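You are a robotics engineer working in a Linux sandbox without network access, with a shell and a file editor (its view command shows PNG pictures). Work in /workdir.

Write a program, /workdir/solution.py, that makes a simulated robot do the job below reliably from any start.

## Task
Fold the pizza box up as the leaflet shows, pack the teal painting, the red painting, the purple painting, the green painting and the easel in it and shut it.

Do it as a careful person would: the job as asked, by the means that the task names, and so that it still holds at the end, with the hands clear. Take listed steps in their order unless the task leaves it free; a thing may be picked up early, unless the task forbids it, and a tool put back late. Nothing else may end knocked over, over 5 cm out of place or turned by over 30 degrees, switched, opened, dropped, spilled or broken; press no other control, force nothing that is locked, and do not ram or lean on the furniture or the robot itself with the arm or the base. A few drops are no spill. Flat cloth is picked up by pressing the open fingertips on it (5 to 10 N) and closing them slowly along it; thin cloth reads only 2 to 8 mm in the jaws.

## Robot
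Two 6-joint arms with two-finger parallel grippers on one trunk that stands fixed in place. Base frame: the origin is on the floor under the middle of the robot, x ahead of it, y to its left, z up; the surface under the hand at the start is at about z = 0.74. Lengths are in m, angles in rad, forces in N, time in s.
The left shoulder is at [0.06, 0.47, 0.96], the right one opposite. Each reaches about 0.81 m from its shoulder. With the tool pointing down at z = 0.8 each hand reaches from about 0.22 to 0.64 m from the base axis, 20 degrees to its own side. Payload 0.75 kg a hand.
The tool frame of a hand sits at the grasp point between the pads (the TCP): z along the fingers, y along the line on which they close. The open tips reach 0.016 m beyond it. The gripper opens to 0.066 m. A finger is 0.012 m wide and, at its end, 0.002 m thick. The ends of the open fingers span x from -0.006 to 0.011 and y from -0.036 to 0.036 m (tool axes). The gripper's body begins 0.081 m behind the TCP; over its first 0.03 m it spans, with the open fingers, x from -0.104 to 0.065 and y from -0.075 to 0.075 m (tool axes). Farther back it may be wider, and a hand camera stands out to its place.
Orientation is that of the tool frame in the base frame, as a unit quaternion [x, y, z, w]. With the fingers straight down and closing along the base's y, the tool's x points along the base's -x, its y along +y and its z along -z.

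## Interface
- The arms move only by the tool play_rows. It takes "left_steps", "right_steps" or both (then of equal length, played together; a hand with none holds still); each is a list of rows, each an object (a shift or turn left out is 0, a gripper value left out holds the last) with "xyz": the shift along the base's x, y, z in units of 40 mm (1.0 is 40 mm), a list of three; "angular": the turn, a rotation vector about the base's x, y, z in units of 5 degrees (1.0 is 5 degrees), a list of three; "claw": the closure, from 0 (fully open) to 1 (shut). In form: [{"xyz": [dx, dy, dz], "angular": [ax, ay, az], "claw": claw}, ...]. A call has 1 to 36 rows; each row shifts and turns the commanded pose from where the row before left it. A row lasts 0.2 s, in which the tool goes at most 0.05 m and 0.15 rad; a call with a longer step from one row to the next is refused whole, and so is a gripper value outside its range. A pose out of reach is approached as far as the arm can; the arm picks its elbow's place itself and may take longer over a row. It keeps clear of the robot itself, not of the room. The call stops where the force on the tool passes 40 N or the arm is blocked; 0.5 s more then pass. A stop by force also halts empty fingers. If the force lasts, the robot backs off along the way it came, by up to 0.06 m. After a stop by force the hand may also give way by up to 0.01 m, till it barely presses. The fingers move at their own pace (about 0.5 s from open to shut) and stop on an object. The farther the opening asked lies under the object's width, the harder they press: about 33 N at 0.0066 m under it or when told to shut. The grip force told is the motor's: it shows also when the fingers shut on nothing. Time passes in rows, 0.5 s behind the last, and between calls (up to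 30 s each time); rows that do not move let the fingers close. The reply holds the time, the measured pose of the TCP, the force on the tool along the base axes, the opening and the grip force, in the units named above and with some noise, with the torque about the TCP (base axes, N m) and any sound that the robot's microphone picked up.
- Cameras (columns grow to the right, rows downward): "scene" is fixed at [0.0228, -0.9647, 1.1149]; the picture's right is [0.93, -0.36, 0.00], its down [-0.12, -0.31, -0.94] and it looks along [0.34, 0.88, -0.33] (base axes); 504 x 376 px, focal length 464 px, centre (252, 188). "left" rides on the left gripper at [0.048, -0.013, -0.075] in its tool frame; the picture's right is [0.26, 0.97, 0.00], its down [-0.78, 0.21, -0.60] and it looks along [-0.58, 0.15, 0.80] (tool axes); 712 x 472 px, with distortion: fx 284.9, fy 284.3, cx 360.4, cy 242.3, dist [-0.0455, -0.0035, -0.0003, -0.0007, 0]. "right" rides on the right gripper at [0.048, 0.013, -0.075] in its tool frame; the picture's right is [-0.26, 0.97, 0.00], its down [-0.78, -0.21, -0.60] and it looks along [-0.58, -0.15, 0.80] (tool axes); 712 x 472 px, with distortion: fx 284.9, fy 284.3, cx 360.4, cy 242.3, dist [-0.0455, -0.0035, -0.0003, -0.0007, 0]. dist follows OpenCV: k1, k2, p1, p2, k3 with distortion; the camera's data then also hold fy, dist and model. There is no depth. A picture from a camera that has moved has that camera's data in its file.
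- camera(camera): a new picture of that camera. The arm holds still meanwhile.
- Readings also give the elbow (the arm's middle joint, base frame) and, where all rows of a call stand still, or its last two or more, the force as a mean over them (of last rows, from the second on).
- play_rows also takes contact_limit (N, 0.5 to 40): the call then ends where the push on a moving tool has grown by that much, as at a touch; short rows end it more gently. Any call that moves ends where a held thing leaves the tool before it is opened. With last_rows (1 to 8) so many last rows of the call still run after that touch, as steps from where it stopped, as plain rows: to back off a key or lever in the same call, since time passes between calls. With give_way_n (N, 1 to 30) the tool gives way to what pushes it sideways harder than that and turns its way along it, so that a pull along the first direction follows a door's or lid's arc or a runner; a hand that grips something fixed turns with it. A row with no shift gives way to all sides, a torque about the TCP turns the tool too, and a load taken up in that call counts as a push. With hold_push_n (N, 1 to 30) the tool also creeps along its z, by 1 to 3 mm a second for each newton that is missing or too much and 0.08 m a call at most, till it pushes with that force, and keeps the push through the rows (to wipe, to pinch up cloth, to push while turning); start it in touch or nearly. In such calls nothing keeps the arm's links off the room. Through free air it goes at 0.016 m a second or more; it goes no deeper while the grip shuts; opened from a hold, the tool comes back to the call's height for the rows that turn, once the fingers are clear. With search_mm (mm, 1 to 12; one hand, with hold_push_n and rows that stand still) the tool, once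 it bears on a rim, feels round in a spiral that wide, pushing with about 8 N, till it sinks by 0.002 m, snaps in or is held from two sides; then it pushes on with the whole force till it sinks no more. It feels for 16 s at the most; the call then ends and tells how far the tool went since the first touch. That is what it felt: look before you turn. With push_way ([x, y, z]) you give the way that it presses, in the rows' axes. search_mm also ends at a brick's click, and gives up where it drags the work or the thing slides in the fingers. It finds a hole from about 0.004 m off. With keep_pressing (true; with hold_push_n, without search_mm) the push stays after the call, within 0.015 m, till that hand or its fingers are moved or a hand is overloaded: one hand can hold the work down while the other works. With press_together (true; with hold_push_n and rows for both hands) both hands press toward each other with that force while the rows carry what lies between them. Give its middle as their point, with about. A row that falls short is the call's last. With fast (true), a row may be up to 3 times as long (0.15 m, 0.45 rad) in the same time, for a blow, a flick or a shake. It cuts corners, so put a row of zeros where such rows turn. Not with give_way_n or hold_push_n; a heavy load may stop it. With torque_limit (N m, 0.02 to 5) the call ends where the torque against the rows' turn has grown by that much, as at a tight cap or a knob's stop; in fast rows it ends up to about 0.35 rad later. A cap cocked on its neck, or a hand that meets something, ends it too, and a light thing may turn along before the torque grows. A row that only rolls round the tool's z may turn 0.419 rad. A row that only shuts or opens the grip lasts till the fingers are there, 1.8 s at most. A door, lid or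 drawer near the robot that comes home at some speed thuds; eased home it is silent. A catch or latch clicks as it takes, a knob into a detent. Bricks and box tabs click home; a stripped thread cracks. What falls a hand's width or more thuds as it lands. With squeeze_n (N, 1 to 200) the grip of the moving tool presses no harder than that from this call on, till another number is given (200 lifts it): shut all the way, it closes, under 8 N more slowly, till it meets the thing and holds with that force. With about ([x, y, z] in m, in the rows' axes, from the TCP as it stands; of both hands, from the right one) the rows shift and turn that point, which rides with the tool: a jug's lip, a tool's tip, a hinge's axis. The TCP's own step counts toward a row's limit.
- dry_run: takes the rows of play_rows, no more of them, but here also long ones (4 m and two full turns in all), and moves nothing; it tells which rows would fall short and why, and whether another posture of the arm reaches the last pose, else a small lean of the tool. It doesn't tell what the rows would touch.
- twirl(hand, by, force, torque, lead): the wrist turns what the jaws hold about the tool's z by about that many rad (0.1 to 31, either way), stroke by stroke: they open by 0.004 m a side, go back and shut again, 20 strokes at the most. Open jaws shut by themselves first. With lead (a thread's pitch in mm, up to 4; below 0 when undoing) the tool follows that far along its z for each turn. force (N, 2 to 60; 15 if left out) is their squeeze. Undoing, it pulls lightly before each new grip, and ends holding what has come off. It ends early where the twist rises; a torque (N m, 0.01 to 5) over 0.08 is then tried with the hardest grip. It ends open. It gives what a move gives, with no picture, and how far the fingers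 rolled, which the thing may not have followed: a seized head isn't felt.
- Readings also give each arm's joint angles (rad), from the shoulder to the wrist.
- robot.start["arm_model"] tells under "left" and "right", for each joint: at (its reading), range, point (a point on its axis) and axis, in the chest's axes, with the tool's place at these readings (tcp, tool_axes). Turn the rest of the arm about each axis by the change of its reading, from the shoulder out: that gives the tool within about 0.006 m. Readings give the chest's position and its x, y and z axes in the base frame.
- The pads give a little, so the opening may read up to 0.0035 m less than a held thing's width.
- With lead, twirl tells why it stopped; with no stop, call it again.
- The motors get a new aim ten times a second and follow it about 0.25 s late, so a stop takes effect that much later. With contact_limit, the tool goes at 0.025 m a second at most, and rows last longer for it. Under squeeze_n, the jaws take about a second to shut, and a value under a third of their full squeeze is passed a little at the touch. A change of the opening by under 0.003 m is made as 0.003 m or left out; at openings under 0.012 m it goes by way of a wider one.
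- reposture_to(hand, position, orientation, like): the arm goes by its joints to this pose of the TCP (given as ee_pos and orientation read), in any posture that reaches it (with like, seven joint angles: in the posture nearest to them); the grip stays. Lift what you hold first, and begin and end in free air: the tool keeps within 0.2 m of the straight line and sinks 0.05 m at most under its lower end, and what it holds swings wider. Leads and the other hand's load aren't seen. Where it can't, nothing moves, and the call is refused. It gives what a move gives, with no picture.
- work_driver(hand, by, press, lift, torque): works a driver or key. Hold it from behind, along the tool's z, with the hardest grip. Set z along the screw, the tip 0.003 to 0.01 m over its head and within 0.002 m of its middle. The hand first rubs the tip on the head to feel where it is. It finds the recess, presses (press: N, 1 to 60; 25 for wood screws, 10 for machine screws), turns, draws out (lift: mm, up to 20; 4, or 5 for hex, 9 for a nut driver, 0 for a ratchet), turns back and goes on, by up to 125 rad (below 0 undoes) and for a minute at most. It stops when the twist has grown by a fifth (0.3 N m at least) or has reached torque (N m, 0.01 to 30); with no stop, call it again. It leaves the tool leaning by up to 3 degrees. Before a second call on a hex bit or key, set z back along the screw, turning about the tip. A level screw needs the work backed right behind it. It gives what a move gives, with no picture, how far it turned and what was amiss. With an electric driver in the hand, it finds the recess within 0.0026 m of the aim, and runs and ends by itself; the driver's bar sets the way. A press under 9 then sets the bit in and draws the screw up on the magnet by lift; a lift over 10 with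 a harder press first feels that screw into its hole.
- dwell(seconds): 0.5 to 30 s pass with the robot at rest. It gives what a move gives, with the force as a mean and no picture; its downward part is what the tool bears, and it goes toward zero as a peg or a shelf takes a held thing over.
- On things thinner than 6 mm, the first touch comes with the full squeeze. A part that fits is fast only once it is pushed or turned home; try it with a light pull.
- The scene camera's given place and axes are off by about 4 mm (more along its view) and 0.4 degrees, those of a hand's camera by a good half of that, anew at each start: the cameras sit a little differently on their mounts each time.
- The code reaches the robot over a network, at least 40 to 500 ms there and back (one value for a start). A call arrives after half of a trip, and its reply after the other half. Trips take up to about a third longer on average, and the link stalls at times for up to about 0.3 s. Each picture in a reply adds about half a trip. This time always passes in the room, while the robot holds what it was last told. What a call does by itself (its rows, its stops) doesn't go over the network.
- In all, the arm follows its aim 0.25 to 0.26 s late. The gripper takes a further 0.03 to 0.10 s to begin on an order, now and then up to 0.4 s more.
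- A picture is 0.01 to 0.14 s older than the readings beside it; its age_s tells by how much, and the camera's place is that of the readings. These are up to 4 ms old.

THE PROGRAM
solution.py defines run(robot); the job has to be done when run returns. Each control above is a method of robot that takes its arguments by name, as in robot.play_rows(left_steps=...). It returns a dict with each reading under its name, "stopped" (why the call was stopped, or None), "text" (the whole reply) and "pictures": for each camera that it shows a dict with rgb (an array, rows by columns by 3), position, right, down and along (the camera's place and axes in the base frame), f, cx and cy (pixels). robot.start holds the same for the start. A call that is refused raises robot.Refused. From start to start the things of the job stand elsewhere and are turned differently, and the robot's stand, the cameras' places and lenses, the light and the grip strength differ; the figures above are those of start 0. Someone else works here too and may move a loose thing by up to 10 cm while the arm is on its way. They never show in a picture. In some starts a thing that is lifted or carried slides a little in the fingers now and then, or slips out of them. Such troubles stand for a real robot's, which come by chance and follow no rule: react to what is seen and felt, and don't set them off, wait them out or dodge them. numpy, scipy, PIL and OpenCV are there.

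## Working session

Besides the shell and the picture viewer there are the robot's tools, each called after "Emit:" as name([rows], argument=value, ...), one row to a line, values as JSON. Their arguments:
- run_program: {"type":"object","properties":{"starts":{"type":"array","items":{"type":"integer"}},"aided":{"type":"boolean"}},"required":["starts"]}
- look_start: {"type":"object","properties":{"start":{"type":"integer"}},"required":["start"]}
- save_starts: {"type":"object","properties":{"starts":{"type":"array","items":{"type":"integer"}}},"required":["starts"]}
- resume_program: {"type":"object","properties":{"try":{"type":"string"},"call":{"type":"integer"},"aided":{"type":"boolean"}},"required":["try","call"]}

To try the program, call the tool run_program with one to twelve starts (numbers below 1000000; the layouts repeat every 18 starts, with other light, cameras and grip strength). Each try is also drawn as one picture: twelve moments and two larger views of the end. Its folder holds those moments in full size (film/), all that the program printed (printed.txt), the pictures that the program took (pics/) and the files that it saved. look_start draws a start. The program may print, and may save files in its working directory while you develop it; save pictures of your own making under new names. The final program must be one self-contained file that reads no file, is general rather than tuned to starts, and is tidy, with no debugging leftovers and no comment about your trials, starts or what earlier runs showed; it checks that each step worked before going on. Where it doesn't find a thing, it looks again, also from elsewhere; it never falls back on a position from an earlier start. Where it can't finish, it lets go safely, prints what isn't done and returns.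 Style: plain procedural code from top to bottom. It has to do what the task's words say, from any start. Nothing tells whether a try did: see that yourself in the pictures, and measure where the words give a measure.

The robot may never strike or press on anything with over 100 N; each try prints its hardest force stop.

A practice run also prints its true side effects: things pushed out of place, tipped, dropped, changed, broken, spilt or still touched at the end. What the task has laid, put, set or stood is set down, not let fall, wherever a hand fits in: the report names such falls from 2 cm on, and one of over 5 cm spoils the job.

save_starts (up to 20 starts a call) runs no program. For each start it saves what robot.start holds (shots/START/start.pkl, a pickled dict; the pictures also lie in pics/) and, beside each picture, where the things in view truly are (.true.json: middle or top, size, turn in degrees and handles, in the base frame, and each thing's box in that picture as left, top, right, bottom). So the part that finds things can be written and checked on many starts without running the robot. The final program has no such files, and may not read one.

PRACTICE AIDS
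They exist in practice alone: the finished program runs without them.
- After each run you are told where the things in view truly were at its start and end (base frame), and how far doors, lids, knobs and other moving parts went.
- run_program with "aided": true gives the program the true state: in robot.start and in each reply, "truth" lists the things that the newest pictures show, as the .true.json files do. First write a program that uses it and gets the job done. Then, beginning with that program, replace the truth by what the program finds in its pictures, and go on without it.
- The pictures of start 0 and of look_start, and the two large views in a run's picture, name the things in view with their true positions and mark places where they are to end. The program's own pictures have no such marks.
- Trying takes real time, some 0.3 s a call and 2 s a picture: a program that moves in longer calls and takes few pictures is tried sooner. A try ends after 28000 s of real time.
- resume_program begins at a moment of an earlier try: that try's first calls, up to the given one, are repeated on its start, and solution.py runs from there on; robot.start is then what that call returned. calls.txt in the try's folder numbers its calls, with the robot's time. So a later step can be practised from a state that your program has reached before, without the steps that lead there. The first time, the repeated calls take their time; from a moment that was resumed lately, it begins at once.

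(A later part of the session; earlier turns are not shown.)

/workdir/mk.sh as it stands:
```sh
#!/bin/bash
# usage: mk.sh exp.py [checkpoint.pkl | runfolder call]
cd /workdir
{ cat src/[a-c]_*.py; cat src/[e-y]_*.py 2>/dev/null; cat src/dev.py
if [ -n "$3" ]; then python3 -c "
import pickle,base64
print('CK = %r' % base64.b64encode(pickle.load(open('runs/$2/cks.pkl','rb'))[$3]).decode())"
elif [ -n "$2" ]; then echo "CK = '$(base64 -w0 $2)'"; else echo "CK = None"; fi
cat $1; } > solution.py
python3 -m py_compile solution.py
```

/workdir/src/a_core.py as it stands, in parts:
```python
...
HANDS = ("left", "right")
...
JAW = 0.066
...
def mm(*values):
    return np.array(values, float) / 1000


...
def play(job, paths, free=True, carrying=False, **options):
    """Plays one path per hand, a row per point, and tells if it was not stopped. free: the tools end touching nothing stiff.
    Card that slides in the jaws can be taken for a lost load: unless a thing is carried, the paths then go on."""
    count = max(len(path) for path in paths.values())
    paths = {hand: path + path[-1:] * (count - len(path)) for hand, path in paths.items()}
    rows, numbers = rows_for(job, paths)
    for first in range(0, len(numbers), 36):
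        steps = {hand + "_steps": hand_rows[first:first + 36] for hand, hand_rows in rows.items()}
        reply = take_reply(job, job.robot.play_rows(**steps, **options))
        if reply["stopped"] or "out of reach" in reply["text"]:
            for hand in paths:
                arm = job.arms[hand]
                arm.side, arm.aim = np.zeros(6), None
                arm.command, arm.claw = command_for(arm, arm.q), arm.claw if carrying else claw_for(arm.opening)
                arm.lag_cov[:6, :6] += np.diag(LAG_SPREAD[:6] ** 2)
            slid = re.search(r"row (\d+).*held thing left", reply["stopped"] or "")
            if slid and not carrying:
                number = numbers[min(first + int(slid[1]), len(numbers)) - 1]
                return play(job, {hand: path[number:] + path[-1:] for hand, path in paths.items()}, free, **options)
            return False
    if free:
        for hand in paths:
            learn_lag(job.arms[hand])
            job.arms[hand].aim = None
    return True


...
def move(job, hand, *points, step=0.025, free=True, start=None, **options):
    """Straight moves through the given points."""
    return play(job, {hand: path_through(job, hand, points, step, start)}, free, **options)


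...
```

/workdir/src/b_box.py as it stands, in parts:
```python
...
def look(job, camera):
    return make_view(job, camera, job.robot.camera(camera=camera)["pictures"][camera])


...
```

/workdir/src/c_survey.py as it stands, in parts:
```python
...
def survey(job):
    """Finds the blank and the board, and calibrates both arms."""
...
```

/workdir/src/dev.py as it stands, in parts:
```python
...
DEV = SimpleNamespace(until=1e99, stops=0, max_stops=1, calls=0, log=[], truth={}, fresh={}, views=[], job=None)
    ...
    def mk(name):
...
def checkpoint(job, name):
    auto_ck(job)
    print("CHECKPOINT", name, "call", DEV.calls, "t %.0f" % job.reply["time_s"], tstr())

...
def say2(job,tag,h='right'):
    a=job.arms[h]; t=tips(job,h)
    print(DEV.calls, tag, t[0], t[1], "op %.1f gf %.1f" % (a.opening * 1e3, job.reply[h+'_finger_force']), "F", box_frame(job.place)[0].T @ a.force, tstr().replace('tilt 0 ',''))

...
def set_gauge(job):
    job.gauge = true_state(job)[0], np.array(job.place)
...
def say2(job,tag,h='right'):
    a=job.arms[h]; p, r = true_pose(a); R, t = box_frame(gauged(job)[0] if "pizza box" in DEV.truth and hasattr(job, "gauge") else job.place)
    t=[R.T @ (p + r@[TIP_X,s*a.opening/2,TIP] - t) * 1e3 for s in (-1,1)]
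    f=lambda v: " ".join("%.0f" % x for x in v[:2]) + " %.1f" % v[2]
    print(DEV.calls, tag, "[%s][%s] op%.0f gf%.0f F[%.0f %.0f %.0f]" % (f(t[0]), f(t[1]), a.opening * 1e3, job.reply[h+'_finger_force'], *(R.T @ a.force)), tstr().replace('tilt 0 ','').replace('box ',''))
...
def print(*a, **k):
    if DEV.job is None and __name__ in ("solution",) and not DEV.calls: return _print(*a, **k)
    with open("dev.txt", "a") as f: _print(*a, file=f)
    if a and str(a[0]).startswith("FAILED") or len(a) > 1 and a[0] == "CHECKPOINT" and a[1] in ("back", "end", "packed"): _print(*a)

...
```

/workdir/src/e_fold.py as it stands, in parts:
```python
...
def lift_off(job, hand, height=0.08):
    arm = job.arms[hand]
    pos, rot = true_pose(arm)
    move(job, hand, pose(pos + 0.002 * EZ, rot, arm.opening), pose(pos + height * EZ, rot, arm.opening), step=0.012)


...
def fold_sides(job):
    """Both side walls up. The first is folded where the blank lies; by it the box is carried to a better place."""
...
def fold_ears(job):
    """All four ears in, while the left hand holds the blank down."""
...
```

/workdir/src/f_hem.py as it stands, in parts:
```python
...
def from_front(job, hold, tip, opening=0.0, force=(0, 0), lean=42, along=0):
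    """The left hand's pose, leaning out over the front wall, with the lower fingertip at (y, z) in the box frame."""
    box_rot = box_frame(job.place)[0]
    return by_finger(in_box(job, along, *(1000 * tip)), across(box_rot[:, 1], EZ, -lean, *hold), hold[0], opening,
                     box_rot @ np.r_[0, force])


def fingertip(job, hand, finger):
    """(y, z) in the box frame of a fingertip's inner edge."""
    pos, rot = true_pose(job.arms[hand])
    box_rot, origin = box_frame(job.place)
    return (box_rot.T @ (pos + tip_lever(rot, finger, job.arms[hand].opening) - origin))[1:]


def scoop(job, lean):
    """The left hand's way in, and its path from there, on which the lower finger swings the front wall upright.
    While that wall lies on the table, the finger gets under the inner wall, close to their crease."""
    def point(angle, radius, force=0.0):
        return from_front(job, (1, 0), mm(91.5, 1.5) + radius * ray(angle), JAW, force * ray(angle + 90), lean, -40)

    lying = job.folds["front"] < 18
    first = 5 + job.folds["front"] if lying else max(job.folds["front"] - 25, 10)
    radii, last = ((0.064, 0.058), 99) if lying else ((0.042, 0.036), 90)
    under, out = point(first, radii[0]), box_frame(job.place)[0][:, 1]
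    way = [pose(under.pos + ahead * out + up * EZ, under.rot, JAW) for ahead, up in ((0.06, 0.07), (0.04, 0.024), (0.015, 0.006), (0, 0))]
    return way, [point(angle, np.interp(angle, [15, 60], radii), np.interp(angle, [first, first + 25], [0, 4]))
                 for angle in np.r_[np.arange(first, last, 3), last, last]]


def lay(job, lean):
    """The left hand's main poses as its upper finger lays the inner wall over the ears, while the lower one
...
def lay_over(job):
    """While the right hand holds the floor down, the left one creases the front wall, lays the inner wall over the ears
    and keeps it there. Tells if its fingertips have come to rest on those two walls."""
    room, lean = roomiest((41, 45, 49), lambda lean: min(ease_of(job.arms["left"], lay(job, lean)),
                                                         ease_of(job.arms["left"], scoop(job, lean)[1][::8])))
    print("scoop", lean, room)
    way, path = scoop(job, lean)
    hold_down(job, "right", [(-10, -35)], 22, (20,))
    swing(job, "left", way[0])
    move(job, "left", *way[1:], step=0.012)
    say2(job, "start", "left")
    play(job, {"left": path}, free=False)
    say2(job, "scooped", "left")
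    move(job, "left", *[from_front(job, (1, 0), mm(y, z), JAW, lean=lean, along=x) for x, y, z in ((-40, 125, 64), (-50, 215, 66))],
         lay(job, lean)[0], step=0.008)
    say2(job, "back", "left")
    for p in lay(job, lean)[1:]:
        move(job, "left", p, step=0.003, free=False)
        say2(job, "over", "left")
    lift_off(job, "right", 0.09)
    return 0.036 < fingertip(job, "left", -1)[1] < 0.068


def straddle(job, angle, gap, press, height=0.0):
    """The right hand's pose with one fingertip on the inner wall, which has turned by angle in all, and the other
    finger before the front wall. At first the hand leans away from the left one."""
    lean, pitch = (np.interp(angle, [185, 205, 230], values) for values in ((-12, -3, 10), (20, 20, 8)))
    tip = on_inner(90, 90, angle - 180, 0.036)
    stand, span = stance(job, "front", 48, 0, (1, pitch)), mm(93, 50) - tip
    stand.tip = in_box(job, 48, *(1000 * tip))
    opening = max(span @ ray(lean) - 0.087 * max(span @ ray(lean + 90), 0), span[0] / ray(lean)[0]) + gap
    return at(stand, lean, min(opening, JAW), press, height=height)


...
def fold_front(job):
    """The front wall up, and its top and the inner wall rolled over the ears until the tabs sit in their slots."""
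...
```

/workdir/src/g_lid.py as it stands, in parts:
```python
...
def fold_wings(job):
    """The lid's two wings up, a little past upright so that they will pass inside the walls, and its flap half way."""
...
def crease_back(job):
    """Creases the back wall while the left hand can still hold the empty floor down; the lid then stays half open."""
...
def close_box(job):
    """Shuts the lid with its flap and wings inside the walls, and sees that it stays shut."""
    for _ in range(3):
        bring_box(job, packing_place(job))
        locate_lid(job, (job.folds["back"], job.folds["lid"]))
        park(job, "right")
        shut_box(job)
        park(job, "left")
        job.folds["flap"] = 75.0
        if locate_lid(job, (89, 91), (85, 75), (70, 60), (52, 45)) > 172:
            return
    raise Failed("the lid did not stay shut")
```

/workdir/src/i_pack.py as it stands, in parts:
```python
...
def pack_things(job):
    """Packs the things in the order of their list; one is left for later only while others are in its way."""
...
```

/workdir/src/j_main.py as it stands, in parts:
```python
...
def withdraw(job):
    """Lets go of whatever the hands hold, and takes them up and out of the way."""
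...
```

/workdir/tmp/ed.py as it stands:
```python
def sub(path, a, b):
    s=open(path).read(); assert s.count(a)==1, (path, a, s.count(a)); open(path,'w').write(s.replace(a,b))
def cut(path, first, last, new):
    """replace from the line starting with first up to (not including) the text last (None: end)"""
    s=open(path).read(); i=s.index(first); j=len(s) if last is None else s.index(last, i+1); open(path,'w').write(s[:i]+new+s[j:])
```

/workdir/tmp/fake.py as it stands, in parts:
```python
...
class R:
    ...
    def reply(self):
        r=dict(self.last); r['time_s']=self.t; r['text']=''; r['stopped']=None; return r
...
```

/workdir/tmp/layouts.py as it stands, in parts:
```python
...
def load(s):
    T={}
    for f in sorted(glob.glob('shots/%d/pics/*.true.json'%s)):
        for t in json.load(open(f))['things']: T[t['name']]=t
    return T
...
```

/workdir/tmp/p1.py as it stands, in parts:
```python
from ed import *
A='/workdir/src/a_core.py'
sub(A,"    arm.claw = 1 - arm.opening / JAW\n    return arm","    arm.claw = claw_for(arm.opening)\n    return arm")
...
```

```bash
cd /workdir && sed -n '/CHECKPOINT top/,/CHECKPOINT front/p' runs/094_start34/dev.txt | cut -c1-200; echo; grep -h -E "STOP" runs/094_*/dev.txt | cut -c1-140; for r in 18 20 21 24 25 29; do sed -n '/CHECKPOINT top/,/CHECKPOINT front/p' runs/094_start$r/dev.txt | grep -E "hold|start|scoop" | cut -c1-200; done
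```

```text
CHECKPOINT top call 344 t 965 380 -264 y4 t0 | s91,85 fe83,83 be82,84 F-0,26,1
346 locate 376 -268 y3 err [-0.2  0.5 -0. ] n159 s0.92 d1.3 
353 locate 369 -239 y1 err [-0.7 -0.8 -0.1] n74 s0.93 d0.5 f 0/0 t 26/26
scoop 41 0.12690294794639692
356 hold ((-10, -35), 20, 0) -0.05 [-7 -33 3.8][-7 -33 3.8] op0 gf14 F[3 3 18] 371 -235 y2 t0 | s91,85 fe83,83 be82,84 F0,26,1
  STOP 358 stopped in row 12 (right hand): the force on the tool passed its limit at 46 N (the readin
358 start [-41 129 45.7][-44 179 3.9] op65 gf0 F[4 -12 -2] 375 -248 y0 t0 | s91,85 fe83,83 be82,84 F1,25,1
359 scooped [-31 102 105.1][-33 152 61.5] op66 gf0 F[-9 16 2] 380 -294 y1 t0 | s90,85 fe83,83 be82,84 F22,44,6
360 back [-59 250 60.9][-60 289 28.1] op50 gf0 F[2 0 2] 380 -298 y2 t0 | s90,85 fe83,83 be82,84 F9,26,1
361 over [-71 184 66.7][-71 222 33.6] op50 gf0 F[-3 4 4] 380 -298 y2 t0 | s90,85 fe83,83 be82,84 F9,26,1
362 over [-69 143 70.2][-69 181 36.7] op50 gf0 F[-5 9 3] 380 -299 y2 t0 | s90,85 fe83,83 be82,84 F9,26,1
363 over [-72 129 56.6][-71 167 23.8] op50 gf0 F[-6 12 3] 380 -303 y2 t0 | s90,85 fe83,83 be82,84 F9,26,1
364 over [-74 141 44.6][-73 169 20.7] op37 gf0 F[1 -2 3] 381 -306 y2 t0 | s90,85 fe83,83 be82,84 F10,26,1
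365 over [-75 144 33.1][-75 172 9.7] op37 gf0 F[-0 -0 3] 381 -306 y2 t0 | s90,85 fe83,83 be82,84 F10,26,1
370 locate 375 -251 y1 err [-1.9 59.  -0.2] n53 s0.46 d6.4 f 52/10 t 52/26
372 overview 377 -310 y1 err [-0.1 -0.6 -0. ] n394 s0.78 d0.6 f 10/10 t 24/26
374 locate 377 -308 y1 err [ 0.2  1.3 -0.2] n154 s0.91 d1.4 
381 locate 370 -237 y0 err [-0.5 -0.7 -0.2] n74 s0.90 d0.6 f 10/9 t 23/26
scoop 41 0.127763881761667
384 hold ((-10, -35), 20, 0) -0.05 [-7 -34 3.6][-7 -34 3.6] op0 gf16 F[5 4 22] 372 -233 y1 t0 | s91,85 fe83,83 be82,84 F9,26,1
386 start [-38 105 59.8][-38 155 16.7] op66 gf0 F[-5 9 3] 372 -233 y1 t0 | s91,85 fe83,83 be82,84 F10,27,1
387 scooped [-33 31 113.4][-33 80 69.0] op66 gf0 F[-8 16 3] 372 -233 y1 t0 | s88,83 fe83,93 be82,84 F90,38,3
388 back [-68 175 64.3][-68 213 31.5] op50 gf0 F[1 -1 3] 372 -233 y1 t0 | s88,83 fe83,84 be82,84 F46,27,2
389 over [-63 120 65.7][-64 158 32.8] op50 gf0 F[-5 9 4] 372 -233 y1 t0 | s88,83 fe83,84 be82,84 F61,27,2
390 over [-59 81 68.0][-59 118 35.3] op49 gf0 F[-5 12 4] 372 -233 y1 t0 | s88,82 fe83,94 be82,84 F91,39,3
391 over [-56 62 62.4][-56 99 29.5] op50 gf0 F[-5 16 8] 372 -234 y1 t0 | s87,84 fe83,99 be82,84 F91,61,14
392 over [-56 65 58.4][-56 94 32.1] op40 gf5 F[2 -1 11] 372 -234 y1 t0 | s87,85 fe83,98 be82,84 F91,69,12
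393 over [-56 69 46.9][-57 97 21.9] op38 gf2 F[4 -4 8] 372 -234 y1 t0 | s90,90 fe83,90 be82,84 F87,96,12
  STOP 397 stopped in row 10 (right hand): the held thing left the tool; the commanded pose is now th
398 205 [42 53 26.9][45 93 24.5] op40 gf2 F[7 6 -1] 371 -233 y1 t0 | s90,90 fe90,90 be82,84 F88,98,32
400 271 [44 76 10.8][44 93 13.4] op17 gf16 F[0 -1 7] 368 -235 y-1 t0 | s90,89 fe92,92 be82,84 F91,71,100
401 shut [44 83 10.9][44 93 12.5] op10 gf19 F[-7 -6 7] 367 -236 y-1 t0 | s90,89 fe90,90 be82,84 F90,70,110
402 slide 8 [44 83 10.3][44 93 12.0] op11 gf9 F[2 2 8] 367 -236 y-1 t0 | s90,89 fe90,90 be82,84 F90,75,105
  TXT 403 heard: click, click
403 slide 14 [43 82 7.6][43 93 9.2] op11 gf9 F[-1 0 13] 367 -237 y-1 t0 | s90,89 fe90,90 be82,84 F90,80,100
408 locate 363 -246 y-2 err [ 3.  -1.5 -0.2] n56 s0.77 d0.8 f 90/90 t 82/80
410 overview 363 -246 y-2 err [ 2.9 -1.2 -0.6] n320 s0.80 d0.4 f 89/90 t 82/80
413 tabs 10 [2 82 52.1][2 82 52.1] op0 gf14 F[-0 -0 9] 363 -241 y-1 t0 | s90,89 fe90,90 be82,84 F90,80,99
414 tabs 19 [2 82 50.9][2 82 50.9] op0 gf14 F[0 -1 19] 363 -241 y-1 t0 | be82,84
415 tabs 24 [2 82 50.6][2 82 50.6] op0 gf14 F[-0 1 29] 363 -241 y-1 t0 | be82,84
CHECKPOINT front call 416 t 1187 363 -241 y-1 t0 | be82,84

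  STOP 359 stopped in row 5 (left hand): the held thing left the tool; the commanded pose is now the 
  STOP 516 stopped in row 10 (right hand): the force on the tool passed its limit at 46 N (the readin
  STOP 658 stopped in row 6 (right hand): the held thing left the tool; the commanded pose is now the
  STOP 144 stopped in row 8 (right hand): the held thing left the tool; the commanded pose is now the
  STOP 281 stopped in row 9 (right hand): the held thing left the tool; the commanded pose is now the
  STOP 439 stopped in row 5 (left hand): the held thing left the tool; the commanded pose is now the 
  STOP 554 stopped in row 3 (right hand): the force on the tool passed its limit at 42 N (the reading
  STOP 1026 stopped in row 14 (left hand): the held thing left the tool; the commanded pose is now the
  STOP 188 stopped in row 9 (right hand): the held thing left the tool; the commanded pose is now the
  STOP 933 stopped in row 13 (left hand): the held thing left the tool; the commanded pose is now the
  STOP 188 stopped in row 9 (right hand): the held thing left the tool; the commanded pose is now the
  STOP 317 stopped in row 18 (right hand): the held thing left the tool; the commanded pose is now th
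  STOP 353 stopped in row 2 (right hand): the held thing left the tool; the commanded pose is now the
  STOP 578 stopped in row 10 (right hand): the held thing left the tool; the commanded pose is now th
  STOP 579 stopped in row 1 (right hand): the held thing left the tool; the commanded pose is now the
  STOP 180 stopped in row 2 (right hand): the force on the tool passed its limit at 45 N (the reading
  STOP 360 stopped in row 3 (left hand): the held thing left the tool; the commanded pose is now the 
  STOP 364 stopped in row 10 (right hand): the held thing left the tool; the commanded pose is now th
  STOP 885 stopped in row 11 (left hand): the held thing left the tool; the commanded pose is now the
  STOP 346 stopped in row 10 (right hand): the held thing left the tool; the commanded pose is now th
  STOP 835 stopped in row 12 (left hand): the held thing left the tool; the commanded pose is now the
  STOP 99 stopped in row 12 (right hand): the held thing left the tool; the commanded pose is now th
  STOP 113 stopped in row 11 (right hand): the held thing left the tool; the commanded pose is now th
  STOP 339 stopped in row 18 (right hand): the held thing left the tool; the commanded pose is now th
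  STOP 358 stopped in row 12 (right hand): the force on the tool passed its limit at 46 N (the readin
  STOP 397 stopped in row 10 (right hand): the held thing left the tool; the commanded pose is now th
scoop 41 0.13051275909835428
346 hold ((-10, -35), 20, 0) -0.04 [-9 -34 4.0][-9 -34 4.0] op0 gf17 F[0 2 23] 366 -243 y0 t0 | s83,85 fe83,83 be82,83 F0,28,1
348 start [-40 107 49.9][-40 156 7.0] op66 gf0 F[-6 10 3] 366 -243 y0 t0 | s83,85 fe83,83 be82,83 F2,31,2
349 scooped [-34 30 114.4][-35 78 69.9] op66 gf0 F[-7 17 3] 366 -243 y-1 t0 | s82,84 fe83,93 be82,83 F90,39,3
scoop 41 0.13417123774091747
426 hold ((-10, -35), 20, 0) -0.04 [-7 -33 5.7][-7 -33 5.7] op0 gf26 F[-1 -1 24] 378 -237 y1 t0 | s84,83 fe82,83 be83,83 F0,28,1
428 start [-37 106 49.6][-37 156 6.3] op66 gf0 F[-6 9 4] 378 -237 y1 t0 | s84,83 fe82,83 be83,83 F2,31,2
429 scooped [-33 30 114.0][-33 78 69.7] op66 gf0 F[-8 17 3] 378 -237 y1 t0 | s82,82 fe82,92 be83,83 F89,38,2
scoop 41 0.13245342494179704
348 hold ((-10, -35), 20, 0) -0.04 [-7 -34 4.7][-7 -34 4.7] op0 gf21 F[3 2 20] 375 -238 y0 t0 | s85,90 fe82,83 be84,83 F0,35,1
350 start [-39 105 49.7][-40 155 6.5] op66 gf0 F[-6 9 4] 375 -238 y0 t0 | s85,90 fe82,83 be84,83 F0,35,1
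351 scooped [-29 33 115.6][-29 81 71.2] op66 gf0 F[-6 16 4] 375 -238 y0 t0 | s83,87 fe82,87 be84,83 F68,66,7
scoop 45 0.08380137764875617
338 hold ((-10, -35), 20, 0) -0.06 [-8 -34 3.8][-8 -34 3.8] op0 gf23 F[5 3 21] 368 -260 y0 t0 | s86,87 fe84,84 be84,84 F0,29,1
340 start [-38 110 53.4][-39 157 6.9] op66 gf0 F[-4 8 4] 368 -260 y0 t0 | s86,87 fe84,84 be84,84 F2,30,1
341 scooped [-34 33 117.7][-34 79 70.2] op66 gf0 F[-7 15 5] 368 -261 y0 t0 | s84,85 fe84,89 be84,84 F85,43,4
scoop 41 0.13657629544808117
350 hold ((-10, -35), 20, 0) -0.04 [-6 -34 5.7][-6 -34 5.7] op0 gf15 F[3 1 20] 361 -236 y0 t0 | s90,86 fe81,83 be84,83 F0,30,1
352 start [-37 106 50.4][-37 156 7.2] op66 gf0 F[-7 10 3] 361 -236 y0 t0 | s90,86 fe81,83 be84,83 F2,33,2
353 scooped [-33 30 114.3][-33 79 69.5] op66 gf0 F[-8 17 4] 361 -237 y0 t0 | s85,84 fe81,89 be84,83 F84,45,4
scoop 41 0.13985387110292855
387 hold ((-10, -35), 20, 0) -0.04 [-6 -35 5.8][-6 -35 5.8] op0 gf16 F[-1 -2 25] 363 -236 y0 t0 | s89,86 fe87,84 be83,83 F51,58,32
389 start [-40 78 63.4][-40 128 20.1] op66 gf0 F[-7 10 3] 362 -236 y0 t0 | s89,85 fe87,85 be83,83 F59,64,33
390 scooped [-27 41 93.0][-27 90 48.9] op66 gf0 F[-9 22 6] 362 -236 y0 t0 | s89,84 fe90,96 be83,83 F91,56,33
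scoop 41 0.09322217468866212
333 hold ((-10, -35), 20, 0) -0.06 [-9 -32 3.7][-9 -32 3.7] op0 gf20 F[6 3 20] 379 -252 y1 t0 | s83,83 fe83,83 be82,83 F0,34,1
335 start [-37 107 51.0][-37 157 7.7] op66 gf1 F[-6 10 3] 379 -252 y1 t0 | s83,83 fe83,83 be82,83 F2,35,1
336 scooped [-31 31 115.8][-32 80 71.5] op66 gf0 F[-10 19 4] 379 -253 y1 t0 | s82,82 fe83,87 be82,83 F77,56,5
```

```bash
cd /workdir/tmp && cat > q.py <<'EOF'
from tr import *
L=pickle.load(open('/workdir/runs/094_start34/log.pkl','rb'))
for c,n,r,a in L:
    if 355<=c<=367:
        print(c,r.get('stopped'))
        if a: print('   R',np.array(r['right_ee_pos'])*1e3,'cmd',a['right'][0][0]*1e3,'F',r['right_ft_force'],' L',np.array(r['left_ee_pos'])*1e3,'cmd',a['left'][0][0]*1e3)
EOF
python3 q.py; sed -n 358,360p ../runs/094_start34/calls.txt | cut -c1-300
```

```text
355 None
   R [ 362.5 -265.5  768.8] cmd [ 373.5 -262.5  786.8] F [0.6, 0.8, 3.8]  L [ 325.3  426.2 1019.9] cmd [ 327.   425.9 1025.5]
356 None
   R [ 362.3 -265.5  763.3] cmd [ 358.6 -273.9  766.5] F [3.1, 2.9, 18.1]  L [ 325.3  426.2 1019.9] cmd [ 327.   425.9 1025.5]
357 None
   R [ 362.1 -265.7  763.3] cmd [ 358.6 -273.9  766.5] F [3.1, 2.8, 19.8]  L [332.1 -32.1 848. ] cmd [334.9 -38.1 858.8]
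358 stopped in row 12 (right hand): the force on the tool passed its limit at 46 N (the readings are from after the stop); the commanded pose is now the measured one
   R [ 364.3 -276.7  763.7] cmd [ 358.6 -273.9  766.5] F [-2.2, -1.2, -0.1]  L [337.8 -81.7 773.6] cmd [335.3 -98.8 789.5]
359 None
   R [ 365.6 -277.7  764. ] cmd [ 358.6 -273.9  766.5] F [-1.7, -1.2, 1.1]  L [ 352.1 -154.4  830.4] cmd [ 336.4 -174.4  850.4]
360 None
   R [ 365.2 -277.2  763.9] cmd [ 358.6 -273.9  766.5] F [-0.4, -1.5, 0.2]  L [317.5 -18.9 794.3] cmd [304.2 -32.9 803.2]
361 None
   R [ 364.7 -277.2  763.8] cmd [ 358.6 -273.9  766.5] F [-0.7, -0.2, 0.3]  L [307.2 -84.4 798.7] cmd [ 295.8 -103.   812.5]
362 None
   R [ 364.6 -277.1  763.8] cmd [ 358.6 -273.9  766.5] F [0.3, -0.4, 0.0]  L [ 309.6 -125.2  800.9] cmd [ 296.9 -144.7  817.8]
363 None
   R [ 364.6 -277.1  763.7] cmd [ 358.6 -273.9  766.5] F [0.0, 0.5, 1.1]  L [ 308.2 -143.3  787.7] cmd [ 295.1 -162.5  804. ]
364 None
   R [ 364.6 -277.1  763.7] cmd [ 358.6 -273.9  766.5] F [-0.2, 0.1, -0.5]  L [ 305.4 -139.8  780.3] cmd [ 293.7 -155.9  792.9]
365 None
   R [ 364.5 -277.1  763.7] cmd [ 358.6 -273.9  766.5] F [0.4, -0.2, 0.5]  L [ 304.  -136.9  769.3] cmd [ 292.5 -152.1  781.4]
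366 None
   R [ 382.8 -274.6  869.6] cmd [ 380.  -272.1  881.2] F [1.4, 1.3, -7.0]  L [ 303.7 -136.3  768. ] cmd [ 292.5 -152.1  781.4]
367 None
   R [ 383.4 -274.5  870.7] cmd [ 380.  -272.1  881.2] F [1.0, 1.0, -5.5]  L [287.3 -80.7 847.1] cmd [277.7 -96.7 875.3]
358 1003.3 s play_rows
359 1011.0 s play_rows
360 1016.7 s play_rows
```

```bash
cd /workdir/tmp && cat > p3.py <<'EOF'
from ed import *
A='/workdir/src/a_core.py'
sub(A,'''            for hand in paths:
                arm = job.arms[hand]
                arm.side, arm.aim''','''            for arm in [job.arms[hand] for hand in HANDS if hand in paths or hand + " hand" in (reply["stopped"] or "")]:
                arm.side, arm.aim''')
F='/workdir/src/f_hem.py'
sub(F,"((0.06, 0.07), (0.04, 0.024), (0.015, 0.006), (0, 0))","((0.06, 0.07), (0.043, 0.011), (0.02, 0.006), (0, 0))")
cut(F,'    move(job, "left", *way[1:], step=0.012)','def straddle','''    done = move(job, "left", *way[1:], step=0.012)
    say2(job, "start", "left")
    done = done and play(job, {"left": path}, free=False)
    say2(job, "scooped", "left")
    if done:
        retreat = [from_front(job, (1, 0), mm(y, z), JAW, lean=lean, along=x) for x, y, z in ((-40, 125, 64), (-50, 215, 66))]
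        move(job, "left", *retreat, lay(job, lean)[0], step=0.008)
        say2(job, "back", "left")
    for point in lay(job, lean)[1:]:
        done = done and move(job, "left", point, step=0.003, free=False)
        say2(job, "over", "left")
    lift_off(job, "right", 0.09)
    return done and 0.036 < fingertip(job, "left", -1)[1] < 0.068


''')
sub('/workdir/src/g_lid.py','(52, 45)) > 172','(52, 45)) > 161')
EOF
python3 p3.py; cd ..; grep -h -B3 -A1 "CHECKPOINT end" runs/094_*/dev.txt | grep -E "overview|off" | cut -c1-200; grep -h "pressed" runs/094_*/dev.txt | cut -c1-200
```

```text
919 off b88 a182 f85 rho-105 gap-11.4 c [ 65.2 147.2] e [82.3  2.5] B [-126.3  111.2] FL [-3.6 -6.3] FR [ 1.8 -4.3] box [3.2 0.3] t 0
922 overview 351 -178 y-1 err [ 0.  -0.2 -0.2] n185 s0.99 d0.5 b 86/88 l 91/95 f 75/85
1033 off b88 a182 f85 rho-102 gap-12.4 c [ 64.4 143.8] e [82.3  2.2] B [-129.4  111.6] FL [-0.5 -6.9] FR [ 0.9 -5. ] box [1.1 3.6] t 0
1036 overview 350 -178 y0 err [ 0.5 -0.5 -0.1] n168 s0.89 d0.5 b 86/88 l 92/95 f 75/85
940 off b88 a182 f85 rho-103 gap-9.3 c [ 67.5 145.3] e [82.3  2.5] B [-128.9  110.5] FL [-1.9 -6.7] FR [ 1.  -4.9] box [-1.1  0.8] t 0
943 overview 346 -169 y1 err [-0.  -0.3 -0.3] n198 s0.99 d0.5 b 86/88 l 90/95 f 75/85
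830 off b88 a182 f85 rho-101 gap-13.6 c [ 63.2 143.8] e [82.3  2.5] B [-132.   111.7] FL [-2.1 -5.5] FR [-0.  -4.4] box [1.9 4. ] t 0
833 overview 351 -182 y-0 err [ 1.7 -7.5 -1.5] n91 s0.49 d1.5 b 93/88 l 76/95 f 75/85
835 overview 349 -175 y1 err [-0.6 -0.1 -0. ] n288 s0.76 d0.6 b 86/88 l 90/95 f 75/85
892 off b88 a182 f85 rho-101 gap-12.5 c [ 64.2 143.3] e [82.3  2.5] B [-131.4  111.3] FL [-1.  -6.2] FR [-0.  -4.2] box [1.1 2.7] t 0
895 overview 351 -181 y1 err [-0.2 -1.6 -0.1] n140 s0.98 d0.6 b 87/88 l 91/95 f 75/85
842 off b88 a182 f85 rho-104 gap-10.8 c [ 65.9 146.6] e [82.3  2.5] B [-130.7  109.8] FL [-4.4 -4.5] FR [ 1.3 -5. ] box [0.8 3.4] t 0
845 overview 355 -178 y1 err [ 4.8 -0.2  0. ] n159 s0.80 d0.6 b 85/88 l 96/95 f 75/85
917 off b88 a182 f85 rho-105 gap-17.0 c [ 59.9 147.2] e [82.3  2.2] B [-126.   111.5] FL [-2.2 -5.9] FR [ 1.8 -5.3] box [-1.1  5.6] t 0
920 overview 355 -158 y-1 err [ 1.1 -0.5 -0.1] n175 s0.91 d0.5 b 86/88 l 92/95 f 75/85
916 pressed b87 a182 f85 rho-5 gap-15.8 c [65.6 47.5] e [82.2  2.2] B [-98.3  30.8] FL [18. 22.] FR [-3.1 10.7] box [2.2 1.7] t 0
1030 pressed b87 a182 f85 rho-4 gap-17.7 c [63.8 45.9] e [82.3  2.2] B [-100.5   32.2] FL [11.  19.5] FR [-4.2 15. ] box [0.8 4.5] t 0
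937 pressed b88 a182 f85 rho-3 gap-13.3 c [68.3 45.5] e [82.3  2.2] B [-99.   31.2] FL [12.8 16.3] FR [-2.8 12.6] box [-1.1  1.3] t 0
827 pressed b88 a182 f85 rho-3 gap-17.6 c [64.1 44.4] e [82.2  1.9] B [-102.3   30.6] FL [ 4.4 16.9] FR [-1.2  6.8] box [1.9 4.7] t 0
889 pressed b88 a182 f85 rho-2 gap-15.8 c [65.9 43.4] e [82.2  1.9] B [-99.3  31.9] FL [ 9.3 15.1] FR [-3.2 15.5] box [1.1 2.9] t 0
839 pressed b88 a182 f85 rho-3 gap-15.6 c [66.  45.1] e [82.2  1.9] B [-101.1   31.1] FL [ 7.4 16.5] FR [-1.6 11.8] box [0.6 4.1] t 0
849 pressed b87 a182 f85 rho-5 gap-16.6 c [64.9 47.3] e [82.2  2.2] B [-100.1   31.8] FL [ 8.2 18.9] FR [-3.5 10.4] box [2.6 2.2] t 0
883 pressed b88 a182 f85 rho-6 gap-19.7 c [62.1 47.5] e [82.2  1.9] B [-102.1   31.5] FL [ 5.8 15.7] FR [-4.2 15.7] box [-0.8  4.6] t 0
914 pressed b87 a182 f85 rho-6 gap-20.5 c [60.9 47.5] e [82.2  2.2] B [-103.2   30.9] FL [ 8.7 18.2] FR [-2.8  8.5] box [-1.5  6.2] t 0
```

```bash
cd /workdir && cat > mkz.sh <<'EOF'
#!/bin/bash
cat > /workdir/dev/z2.py <<EOT
def experiment(job):
    DEV.max_stops=14; DEV.until=$(( $(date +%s) + ${1:-80}*60 )); t0=time.time()
    survey(job); look(job,'scene'); set_gauge(job); checkpoint(job,'cal')
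    fold_sides(job); checkpoint(job,'sides')
    fold_ears(job); checkpoint(job,'ears')
    fold_front(job); checkpoint(job,'front')
    fold_wings(job); crease_back(job); checkpoint(job,'back')
    pack_things(job); checkpoint(job,'packed')
    close_box(job)
    withdraw(job); look(job,'scene'); checkpoint(job,'end'); print('real',time.time()-t0,'cpu',time.process_time())
EOT
cd /workdir && ./mk.sh dev/z2.py
EOF
chmod +x mkz.sh && ./mkz.sh 85 && cd tmp && cat fake.py | head -40 && timeout 300 python3 fake.py 3 | tail -5
```

```text
import sys,pickle,json
sys.path.insert(0,'/workdir')
import solution as S
from solution import *
s=int(sys.argv[1])
st=pickle.load(open('/workdir/shots/%d/start.pkl'%s,'rb')); T={}
for cam in ('scene','right','left'):
    d=json.load(open('/workdir/shots/%d/pics/000_%s.true.json'%(s,cam))); T.update({t['name']:t for t in (d if isinstance(d,list) else d['things'])})
st.pop('truth',None)
class R:
    start=st; Refused=ValueError; t=0; n=0
    def reply(self):
        r=dict(self.last); r['time_s']=self.t; r['text']=''; r['stopped']=None; return r
    def play_rows(self,left_steps=None,right_steps=None,**k):
        self.t+=0.7+0.2*len(left_steps or right_steps); self.n+=1
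        for h,rows in (('left',left_steps),('right',right_steps)):
            if rows:
                assert all(np.linalg.norm(r['xyz'])<=1.25 and np.linalg.norm(r['angular'])*5<8.6 for r in rows)
                a=job.arms[h]; q=a.q
                tq=solve_joints(a,a.aim.pos,a.aim.rot,posture_for(a,a.aim.pos,a.aim.rot))[0]; q=tq-joint_error(a.flaw,weight_torques(a,tq))
                p,r=chain(a,q)[:2]; self.last[h+'_ee_pos']=p; self.last[h+'_orientation']=Rotation.from_matrix(r).as_quat(); self.last[h+'_joint angles']=np.insert(q,2,0)
                o=(1-rows[-1]['claw'])*JAW
                self.last[h+'_opening']=0.049 if o<0.01 and self.last[h+'_opening']>0.04 and packing else o
        return self.reply()
    def camera(self,camera): return dict(pictures=st['pictures'])
    def dwell(self,seconds): self.t+=seconds; return self.reply()
robot=R(); robot.last=dict(st); job=make_job(robot); b=T['mini painting board']; packing=True
S.print=print=S._print
job.board=np.r_[b['centre'][:2],np.radians(b['yaw']+90)]; job.place=packing_place(job)
job.folds.update(dict.fromkeys(CREASES,90.)); job.folds.update(back=33.,lid=10.,flap=45.)
first={n:SimpleNamespace(foot=np.r_[T[n]['centre'][:2],0.749],yaw=np.radians(T[n]['yaw'])) for n in THINGS}
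S.find_thing=lambda job,view,name,near,reach: SimpleNamespace(foot=job.things.get(name,first[name]).foot.copy(),yaw=job.things.get(name,first[name]).yaw,score=0.9)
S.locate=lambda job,hover,*a: swing(job,'right',hover)
S.tell_thing=lambda *a:None
pack_things(job); print(robot.t,robot.n); packing=False
S.say2=S.tell=lambda *a:None
def ov(job,guesses,free): job.folds.update(guesses[0])
S.overview=ov
close_box(job); withdraw(job); print(robot.t,robot.n)
0 down right tip [ 363.  -154.   748.5] op 49.0 F [ 0.1 -0.2  1.2] t 318
325.0000000000001 126
left (-1, 0) 0.3018618447626267
push (-1, 0) 0.4184336817821701
419.3000000000001 153
```

Emit:
run_program(starts=[19,22,41,44,27,46,30,49,50,33,35,52], aided=true)

```text
start 19: the program ran to its end; ended at 2043 s after 858 calls; force stops 0; side effects: none; picture: runs/095_start19/film.png
truly, at the start (base frame, m): pizza box middle [0.442, -0.183, 0.741], turned -162.0 degrees; teal painting middle [0.546, 0.261, 0.757], turned 122.0 degrees; pizza box inside top [0.443, -0.185, 0.743], turned -162.0 degrees; red painting middle [0.499, 0.338, 0.757], turned 122.0 degrees; purple painting middle [0.465, 0.211, 0.757], turned 120.0 degrees; green painting middle [0.418, 0.288, 0.757], turned 124.0 degrees; easel middle [0.361, 0.2, 0.758], turned 122.0 degrees; mini painting board middle [0.441, 0.249, 0.744], turned 122.0 degrees; pizza box wall top middle [0.397, -0.047, 0.741], turned to -0.0 degrees (shut 90.0, open 0.0); pizza box front wall middle [0.406, -0.073, 0.741], turned to -0.0 degrees (shut 90.0, open 0.0); pizza box inner wall middle [0.389, -0.021, 0.741], turned to 0.0 degrees (shut 90.0, open 0.0); pizza box right front ear middle [0.291, -0.109, 0.741], turned to -0.0 degrees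 (shut 90.0, open 0.0); pizza box right side middle [0.327, -0.221, 0.741], turned to 0.0 degrees (shut 90.0, open 0.0); pizza box left front ear middle [0.52, -0.034, 0.741], turned to -0.0 degrees (shut 90.0, open 0.0); pizza box left side middle [0.557, -0.145, 0.741], turned to 0.0 degrees (shut 90.0, open 0.0); pizza box back wall middle [0.478, -0.293, 0.741], turned to -0.0 degrees (shut 90.0, open 0.0)
truly, at the end (base frame, m): pizza box inside top [0.35, -0.18, 0.743], turned -179.0 degrees; easel middle [0.382, -0.146, 0.752], turned -87.0 degrees; pizza box back wall middle [0.352, -0.271, 0.766], turned to 87.5 degrees (shut 90.0, open 0.0); pizza box lid middle [0.351, -0.186, 0.786], turned to 94.7 degrees (shut 90.0, open 0.0); mini painting board middle [0.441, 0.249, 0.744], turned 122.0 degrees; pizza box right lid wing middle [0.26, -0.185, 0.767], turned to 94.2 degrees (shut 90.0, open 0.0); pizza box right side middle [0.254, -0.181, 0.766], turned to 89.6 degrees (shut 90.0, open 0.0); pizza box left lid wing middle [0.441, -0.181, 0.767], turned to 94.6 degrees (shut 90.0, open 0.0); pizza box left side middle [0.447, -0.176, 0.766], turned to 89.6 degrees (shut 90.0, open 0.0); pizza box wall top middle [0.348, -0.09, 0.789], turned to 92.8 degrees (shut 90.0, open 0.0); pizza box lid flap middle [0.349, -0.098, 0.763], turned to 85.0 degrees (shut 90.0, open 0.0); pizza box inner wall middle [0.348, -0.094, 0.766], turned to 86.3 degrees (shut 90.0, open 0.0); pizza box front wall middle [0.348, -0.087, 0.766], turned to 89.4 degrees (shut 90.0, open 0.0)
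truly, parts that move: pizza box wall top turns from 90 (shut) to 0 (open) degrees: -0 at the start, -0.2 to 97.7 on the way, 92.8 at the end; pizza box front wall turns from 90 (shut) to 0 (open) degrees: -0 at the start, -2.5 to 91.4 on the way, 89.4 at the end; pizza box inner wall turns from 90 (shut) to 0 (open) degrees: 0 at the start, 0 to 107.7 on the way, 86.3 at the end; pizza box right front ear turns from 90 (shut) to 0 (open) degrees: -0 at the start, -27.9 to 145.2 on the way, 89.6 at the end; pizza box right side turns from 90 (shut) to 0 (open) degrees: 0 at the start, 0 to 146.8 on the way, 89.6 at the end; pizza box left front ear turns from 90 (shut) to 0 (open) degrees: -0 at the start, -70.1 to 139.2 on the way, 89.6 at the end; pizza box left side turns from 90 (shut) to 0 (open) degrees: 0 at the start, 0 to 158.4 on the way, 89.6 at the end; pizza box back wall turns from 90 (shut) to 0 (open) degrees: -0 at the start, -0.3 to 90.5 on the way, 87.5 at the end
CHECKPOINT back call 643 t 1598 351 -186 y0 t0 | be84,84 w95,95,54 L34,7
CHECKPOINT packed call 821 t 1936 351 -186 y0 t0 | be84,84 w95,95,54 L34,7
CHECKPOINT end call 858 t 2043 350 -179 y1 t0 | be90,90 w95,94,85 L88,95

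start 22: the program ran to its end; ended at 2099 s after 878 calls; force stops 3, the hardest at 44 N; side effects: none; picture: runs/095_start22/film.png
truly, at the start (base frame, m): pizza box middle [0.32, -0.2, 0.741], turned -155.0 degrees; teal painting middle [0.336, 0.345, 0.757], turned -113.0 degrees; pizza box inside top [0.321, -0.201, 0.743], turned -155.0 degrees; red painting middle [0.302, 0.262, 0.757], turned -112.0 degrees; purple painting middle [0.424, 0.308, 0.757], turned -114.0 degrees; green painting middle [0.389, 0.225, 0.757], turned -111.0 degrees; easel middle [0.494, 0.23, 0.758], turned -113.0 degrees; mini painting board middle [0.407, 0.267, 0.744], turned -113.0 degrees; pizza box left front ear middle [0.38, -0.042, 0.741], turned to -0.0 degrees (shut 90.0, open 0.0); pizza box front wall middle [0.271, -0.095, 0.741], turned to -0.0 degrees (shut 90.0, open 0.0); pizza box wall top middle [0.26, -0.07, 0.741], turned to -0.0 degrees (shut 90.0, open 0.0); pizza box inner wall middle [0.248, -0.046, 0.741], turned to 0.0 degrees (shut 90.0, open 0.0); pizza box left side middle [0.429, -0.149, 0.741], turned to 0.0 degrees (shut 90.0, open 0.0); pizza box left back ear middle [0.478, -0.253, 0.741], turned to 0.0 degrees (shut 90.0, open 0.0); pizza box right side middle [0.211, -0.251, 0.741], turned to 0.0 degrees (shut 90.0, open 0.0); pizza box back wall middle [0.369, -0.305, 0.741], turned to -0.0 degrees (shut 90.0, open 0.0)
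truly, at the end (base frame, m): pizza box middle [0.36, -0.147, 0.741], turned 168.0 degrees; teal painting middle [0.41, -0.19, 0.751], turned 167.0 degrees; pizza box inside top [0.359, -0.148, 0.743], turned 168.0 degrees; red painting middle [0.355, -0.179, 0.751], turned 165.0 degrees; purple painting middle [0.298, -0.166, 0.751], turned 167.0 degrees; green painting middle [0.32, -0.103, 0.751], turned 167.0 degrees; easel middle [0.403, -0.121, 0.752], turned -102.0 degrees; pizza box lid flap middle [0.339, -0.239, 0.963], turned to 18.9 degrees (shut 90.0, open 0.0); pizza box lid middle [0.335, -0.259, 0.86], turned to 55.0 degrees (shut 90.0, open 0.0); pizza box left lid wing middle [0.429, -0.26, 0.861], turned to 91.3 degrees (shut 90.0, open 0.0); pizza box right lid wing middle [0.25, -0.221, 0.861], turned to 93.7 degrees (shut 90.0, open 0.0); pizza box wall top middle [0.379, -0.06, 0.789], turned to 90.7 degrees (shut 90.0, open 0.0); pizza box left back ear middle [0.409, -0.25, 0.766], turned to 85.5 degrees (shut 90.0, open 0.0); pizza box left side middle [0.454, -0.167, 0.766], turned to 89.2 degrees (shut 90.0, open 0.0); pizza box right back ear middle [0.272, -0.22, 0.766], turned to 85.6 degrees (shut 90.0, open 0.0); pizza box back wall middle [0.336, -0.253, 0.758], turned to 42.7 degrees (shut 90.0, open 0.0)
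truly, parts that move: pizza box left front ear turns from 90 (shut) to 0 (open) degrees: -0 at the start, -27.9 to 144.4 on the way, 89.6 at the end; pizza box front wall turns from 90 (shut) to 0 (open) degrees: -0 at the start, -3 to 91.4 on the way, 89.4 at the end; pizza box wall top turns from 90 (shut) to 0 (open) degrees: -0 at the start, -0.1 to 97.8 on the way, 90.7 at the end; pizza box inner wall turns from 90 (shut) to 0 (open) degrees: 0 at the start, 0 to 109.9 on the way, 88.4 at the end; pizza box left side turns from 90 (shut) to 0 (open) degrees: 0 at the start, 0 to 146.9 on the way, 89.2 at the end; pizza box left back ear turns from 90 (shut) to 0 (open) degrees: 0 at the start, -27.9 to 145.2 on the way, 85.5 at the end; pizza box right side turns from 90 (shut) to 0 (open) degrees: 0 at the start, 0 to 155.4 on the way, 89.3 at the end; pizza box back wall turns from 90 (shut) to 0 (open) degrees: -0 at the start, -0.9 to 90.6 on the way, 42.7 at the end
CHECKPOINT back call 619 t 1558 347 -184 y0 t0 | be84,84 w94,95,44 L35,8
CHECKPOINT packed call 822 t 1933 347 -184 y0 t0 | be84,84 w94,95,44 L35,8
FAILED the box was not found

start 41: the program ran to its end; ended at 2365 s after 992 calls; force stops 0; side effects: none; picture: runs/095_start41/film.png
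truly, at the start (base frame, m): pizza box middle [0.465, -0.241, 0.741], turned -176.0 degrees; teal painting middle [0.482, 0.176, 0.757], turned -111.0 degrees; pizza box inside top [0.465, -0.243, 0.743], turned -176.0 degrees; red painting middle [0.449, 0.092, 0.757], turned -110.0 degrees; purple painting middle [0.57, 0.142, 0.757], turned -112.0 degrees; green painting middle [0.538, 0.058, 0.757], turned -109.0 degrees; easel middle [0.643, 0.066, 0.758], turned -111.0 degrees; pizza box right front ear middle [0.336, -0.133, 0.741], turned to -0.0 degrees (shut 90.0, open 0.0); pizza box front wall middle [0.456, -0.125, 0.741], turned to -0.0 degrees (shut 90.0, open 0.0); pizza box wall top middle [0.454, -0.098, 0.741], turned to -0.0 degrees (shut 90.0, open 0.0); pizza box right side middle [0.344, -0.25, 0.741], turned to 0.0 degrees (shut 90.0, open 0.0); pizza box inner wall middle [0.452, -0.071, 0.741], turned to 0.0 degrees (shut 90.0, open 0.0); pizza box right back ear middle [0.353, -0.365, 0.741], turned to 0.0 degrees (shut 90.0, open 0.0); pizza box left front ear middle [0.576, -0.115, 0.741], turned to -0.0 degrees (shut 90.0, open 0.0); mini painting board middle [0.554, 0.1, 0.744], turned -111.0 degrees; pizza box back wall middle [0.474, -0.356, 0.741], turned to -0.0 degrees (shut 90.0, open 0.0)
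truly, at the end (base frame, m): pizza box middle [0.348, -0.178, 0.741], turned 179.0 degrees; teal painting middle [0.403, -0.212, 0.751], turned 179.0 degrees; pizza box inside top [0.347, -0.18, 0.743], turned 179.0 degrees; red painting middle [0.347, -0.211, 0.751], turned 178.0 degrees; purple painting middle [0.289, -0.209, 0.751], turned 180.0 degrees; green painting middle [0.302, -0.143, 0.751], turned 179.0 degrees; easel middle [0.384, -0.145, 0.752], turned -92.0 degrees; pizza box back wall middle [0.346, -0.271, 0.766], turned to 87.5 degrees (shut 90.0, open 0.0); pizza box right back ear middle [0.276, -0.265, 0.766], turned to 89.5 degrees (shut 90.0, open 0.0); pizza box left back ear middle [0.415, -0.268, 0.766], turned to 89.5 degrees (shut 90.0, open 0.0); pizza box lid middle [0.347, -0.185, 0.786], turned to 94.6 degrees (shut 90.0, open 0.0); pizza box right lid wing middle [0.256, -0.181, 0.767], turned to 92.3 degrees (shut 90.0, open 0.0); pizza box right side middle [0.251, -0.176, 0.766], turned to 89.6 degrees (shut 90.0, open 0.0); pizza box left lid wing middle [0.438, -0.185, 0.767], turned to 94.7 degrees (shut 90.0, open 0.0); pizza box left side middle [0.444, -0.18, 0.766], turned to 89.6 degrees (shut 90.0, open 0.0); pizza box wall top middle [0.349, -0.09, 0.789], turned to 91.7 degrees (shut 90.0, open 0.0)
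truly, parts that move: pizza box right front ear turns from 90 (shut) to 0 (open) degrees: -0 at the start, -13.8 to 144.9 on the way, 89.6 at the end; pizza box front wall turns from 90 (shut) to 0 (open) degrees: -0 at the start, -0.6 to 91.7 on the way, 89.4 at the end; pizza box wall top turns from 90 (shut) to 0 (open) degrees: -0 at the start, -0.2 to 97.5 on the way, 91.7 at the end; pizza box right side turns from 90 (shut) to 0 (open) degrees: 0 at the start, 0 to 142.6 on the way, 89.6 at the end; pizza box inner wall turns from 90 (shut) to 0 (open) degrees: 0 at the start, 0 to 109.6 on the way, 87.4 at the end; pizza box right back ear turns from 90 (shut) to 0 (open) degrees: 0 at the start, -14 to 144.3 on the way, 89.5 at the end; pizza box left front ear turns from 90 (shut) to 0 (open) degrees: -0 at the start, -47 to 144.8 on the way, 89.6 at the end; pizza box back wall turns from 90 (shut) to 0 (open) degrees: -0 at the start, -0.8 to 90.5 on the way, 87.5 at the end
CHECKPOINT back call 644 t 1639 346 -183 y-1 t0 | be84,84 w95,93,61 L31,14
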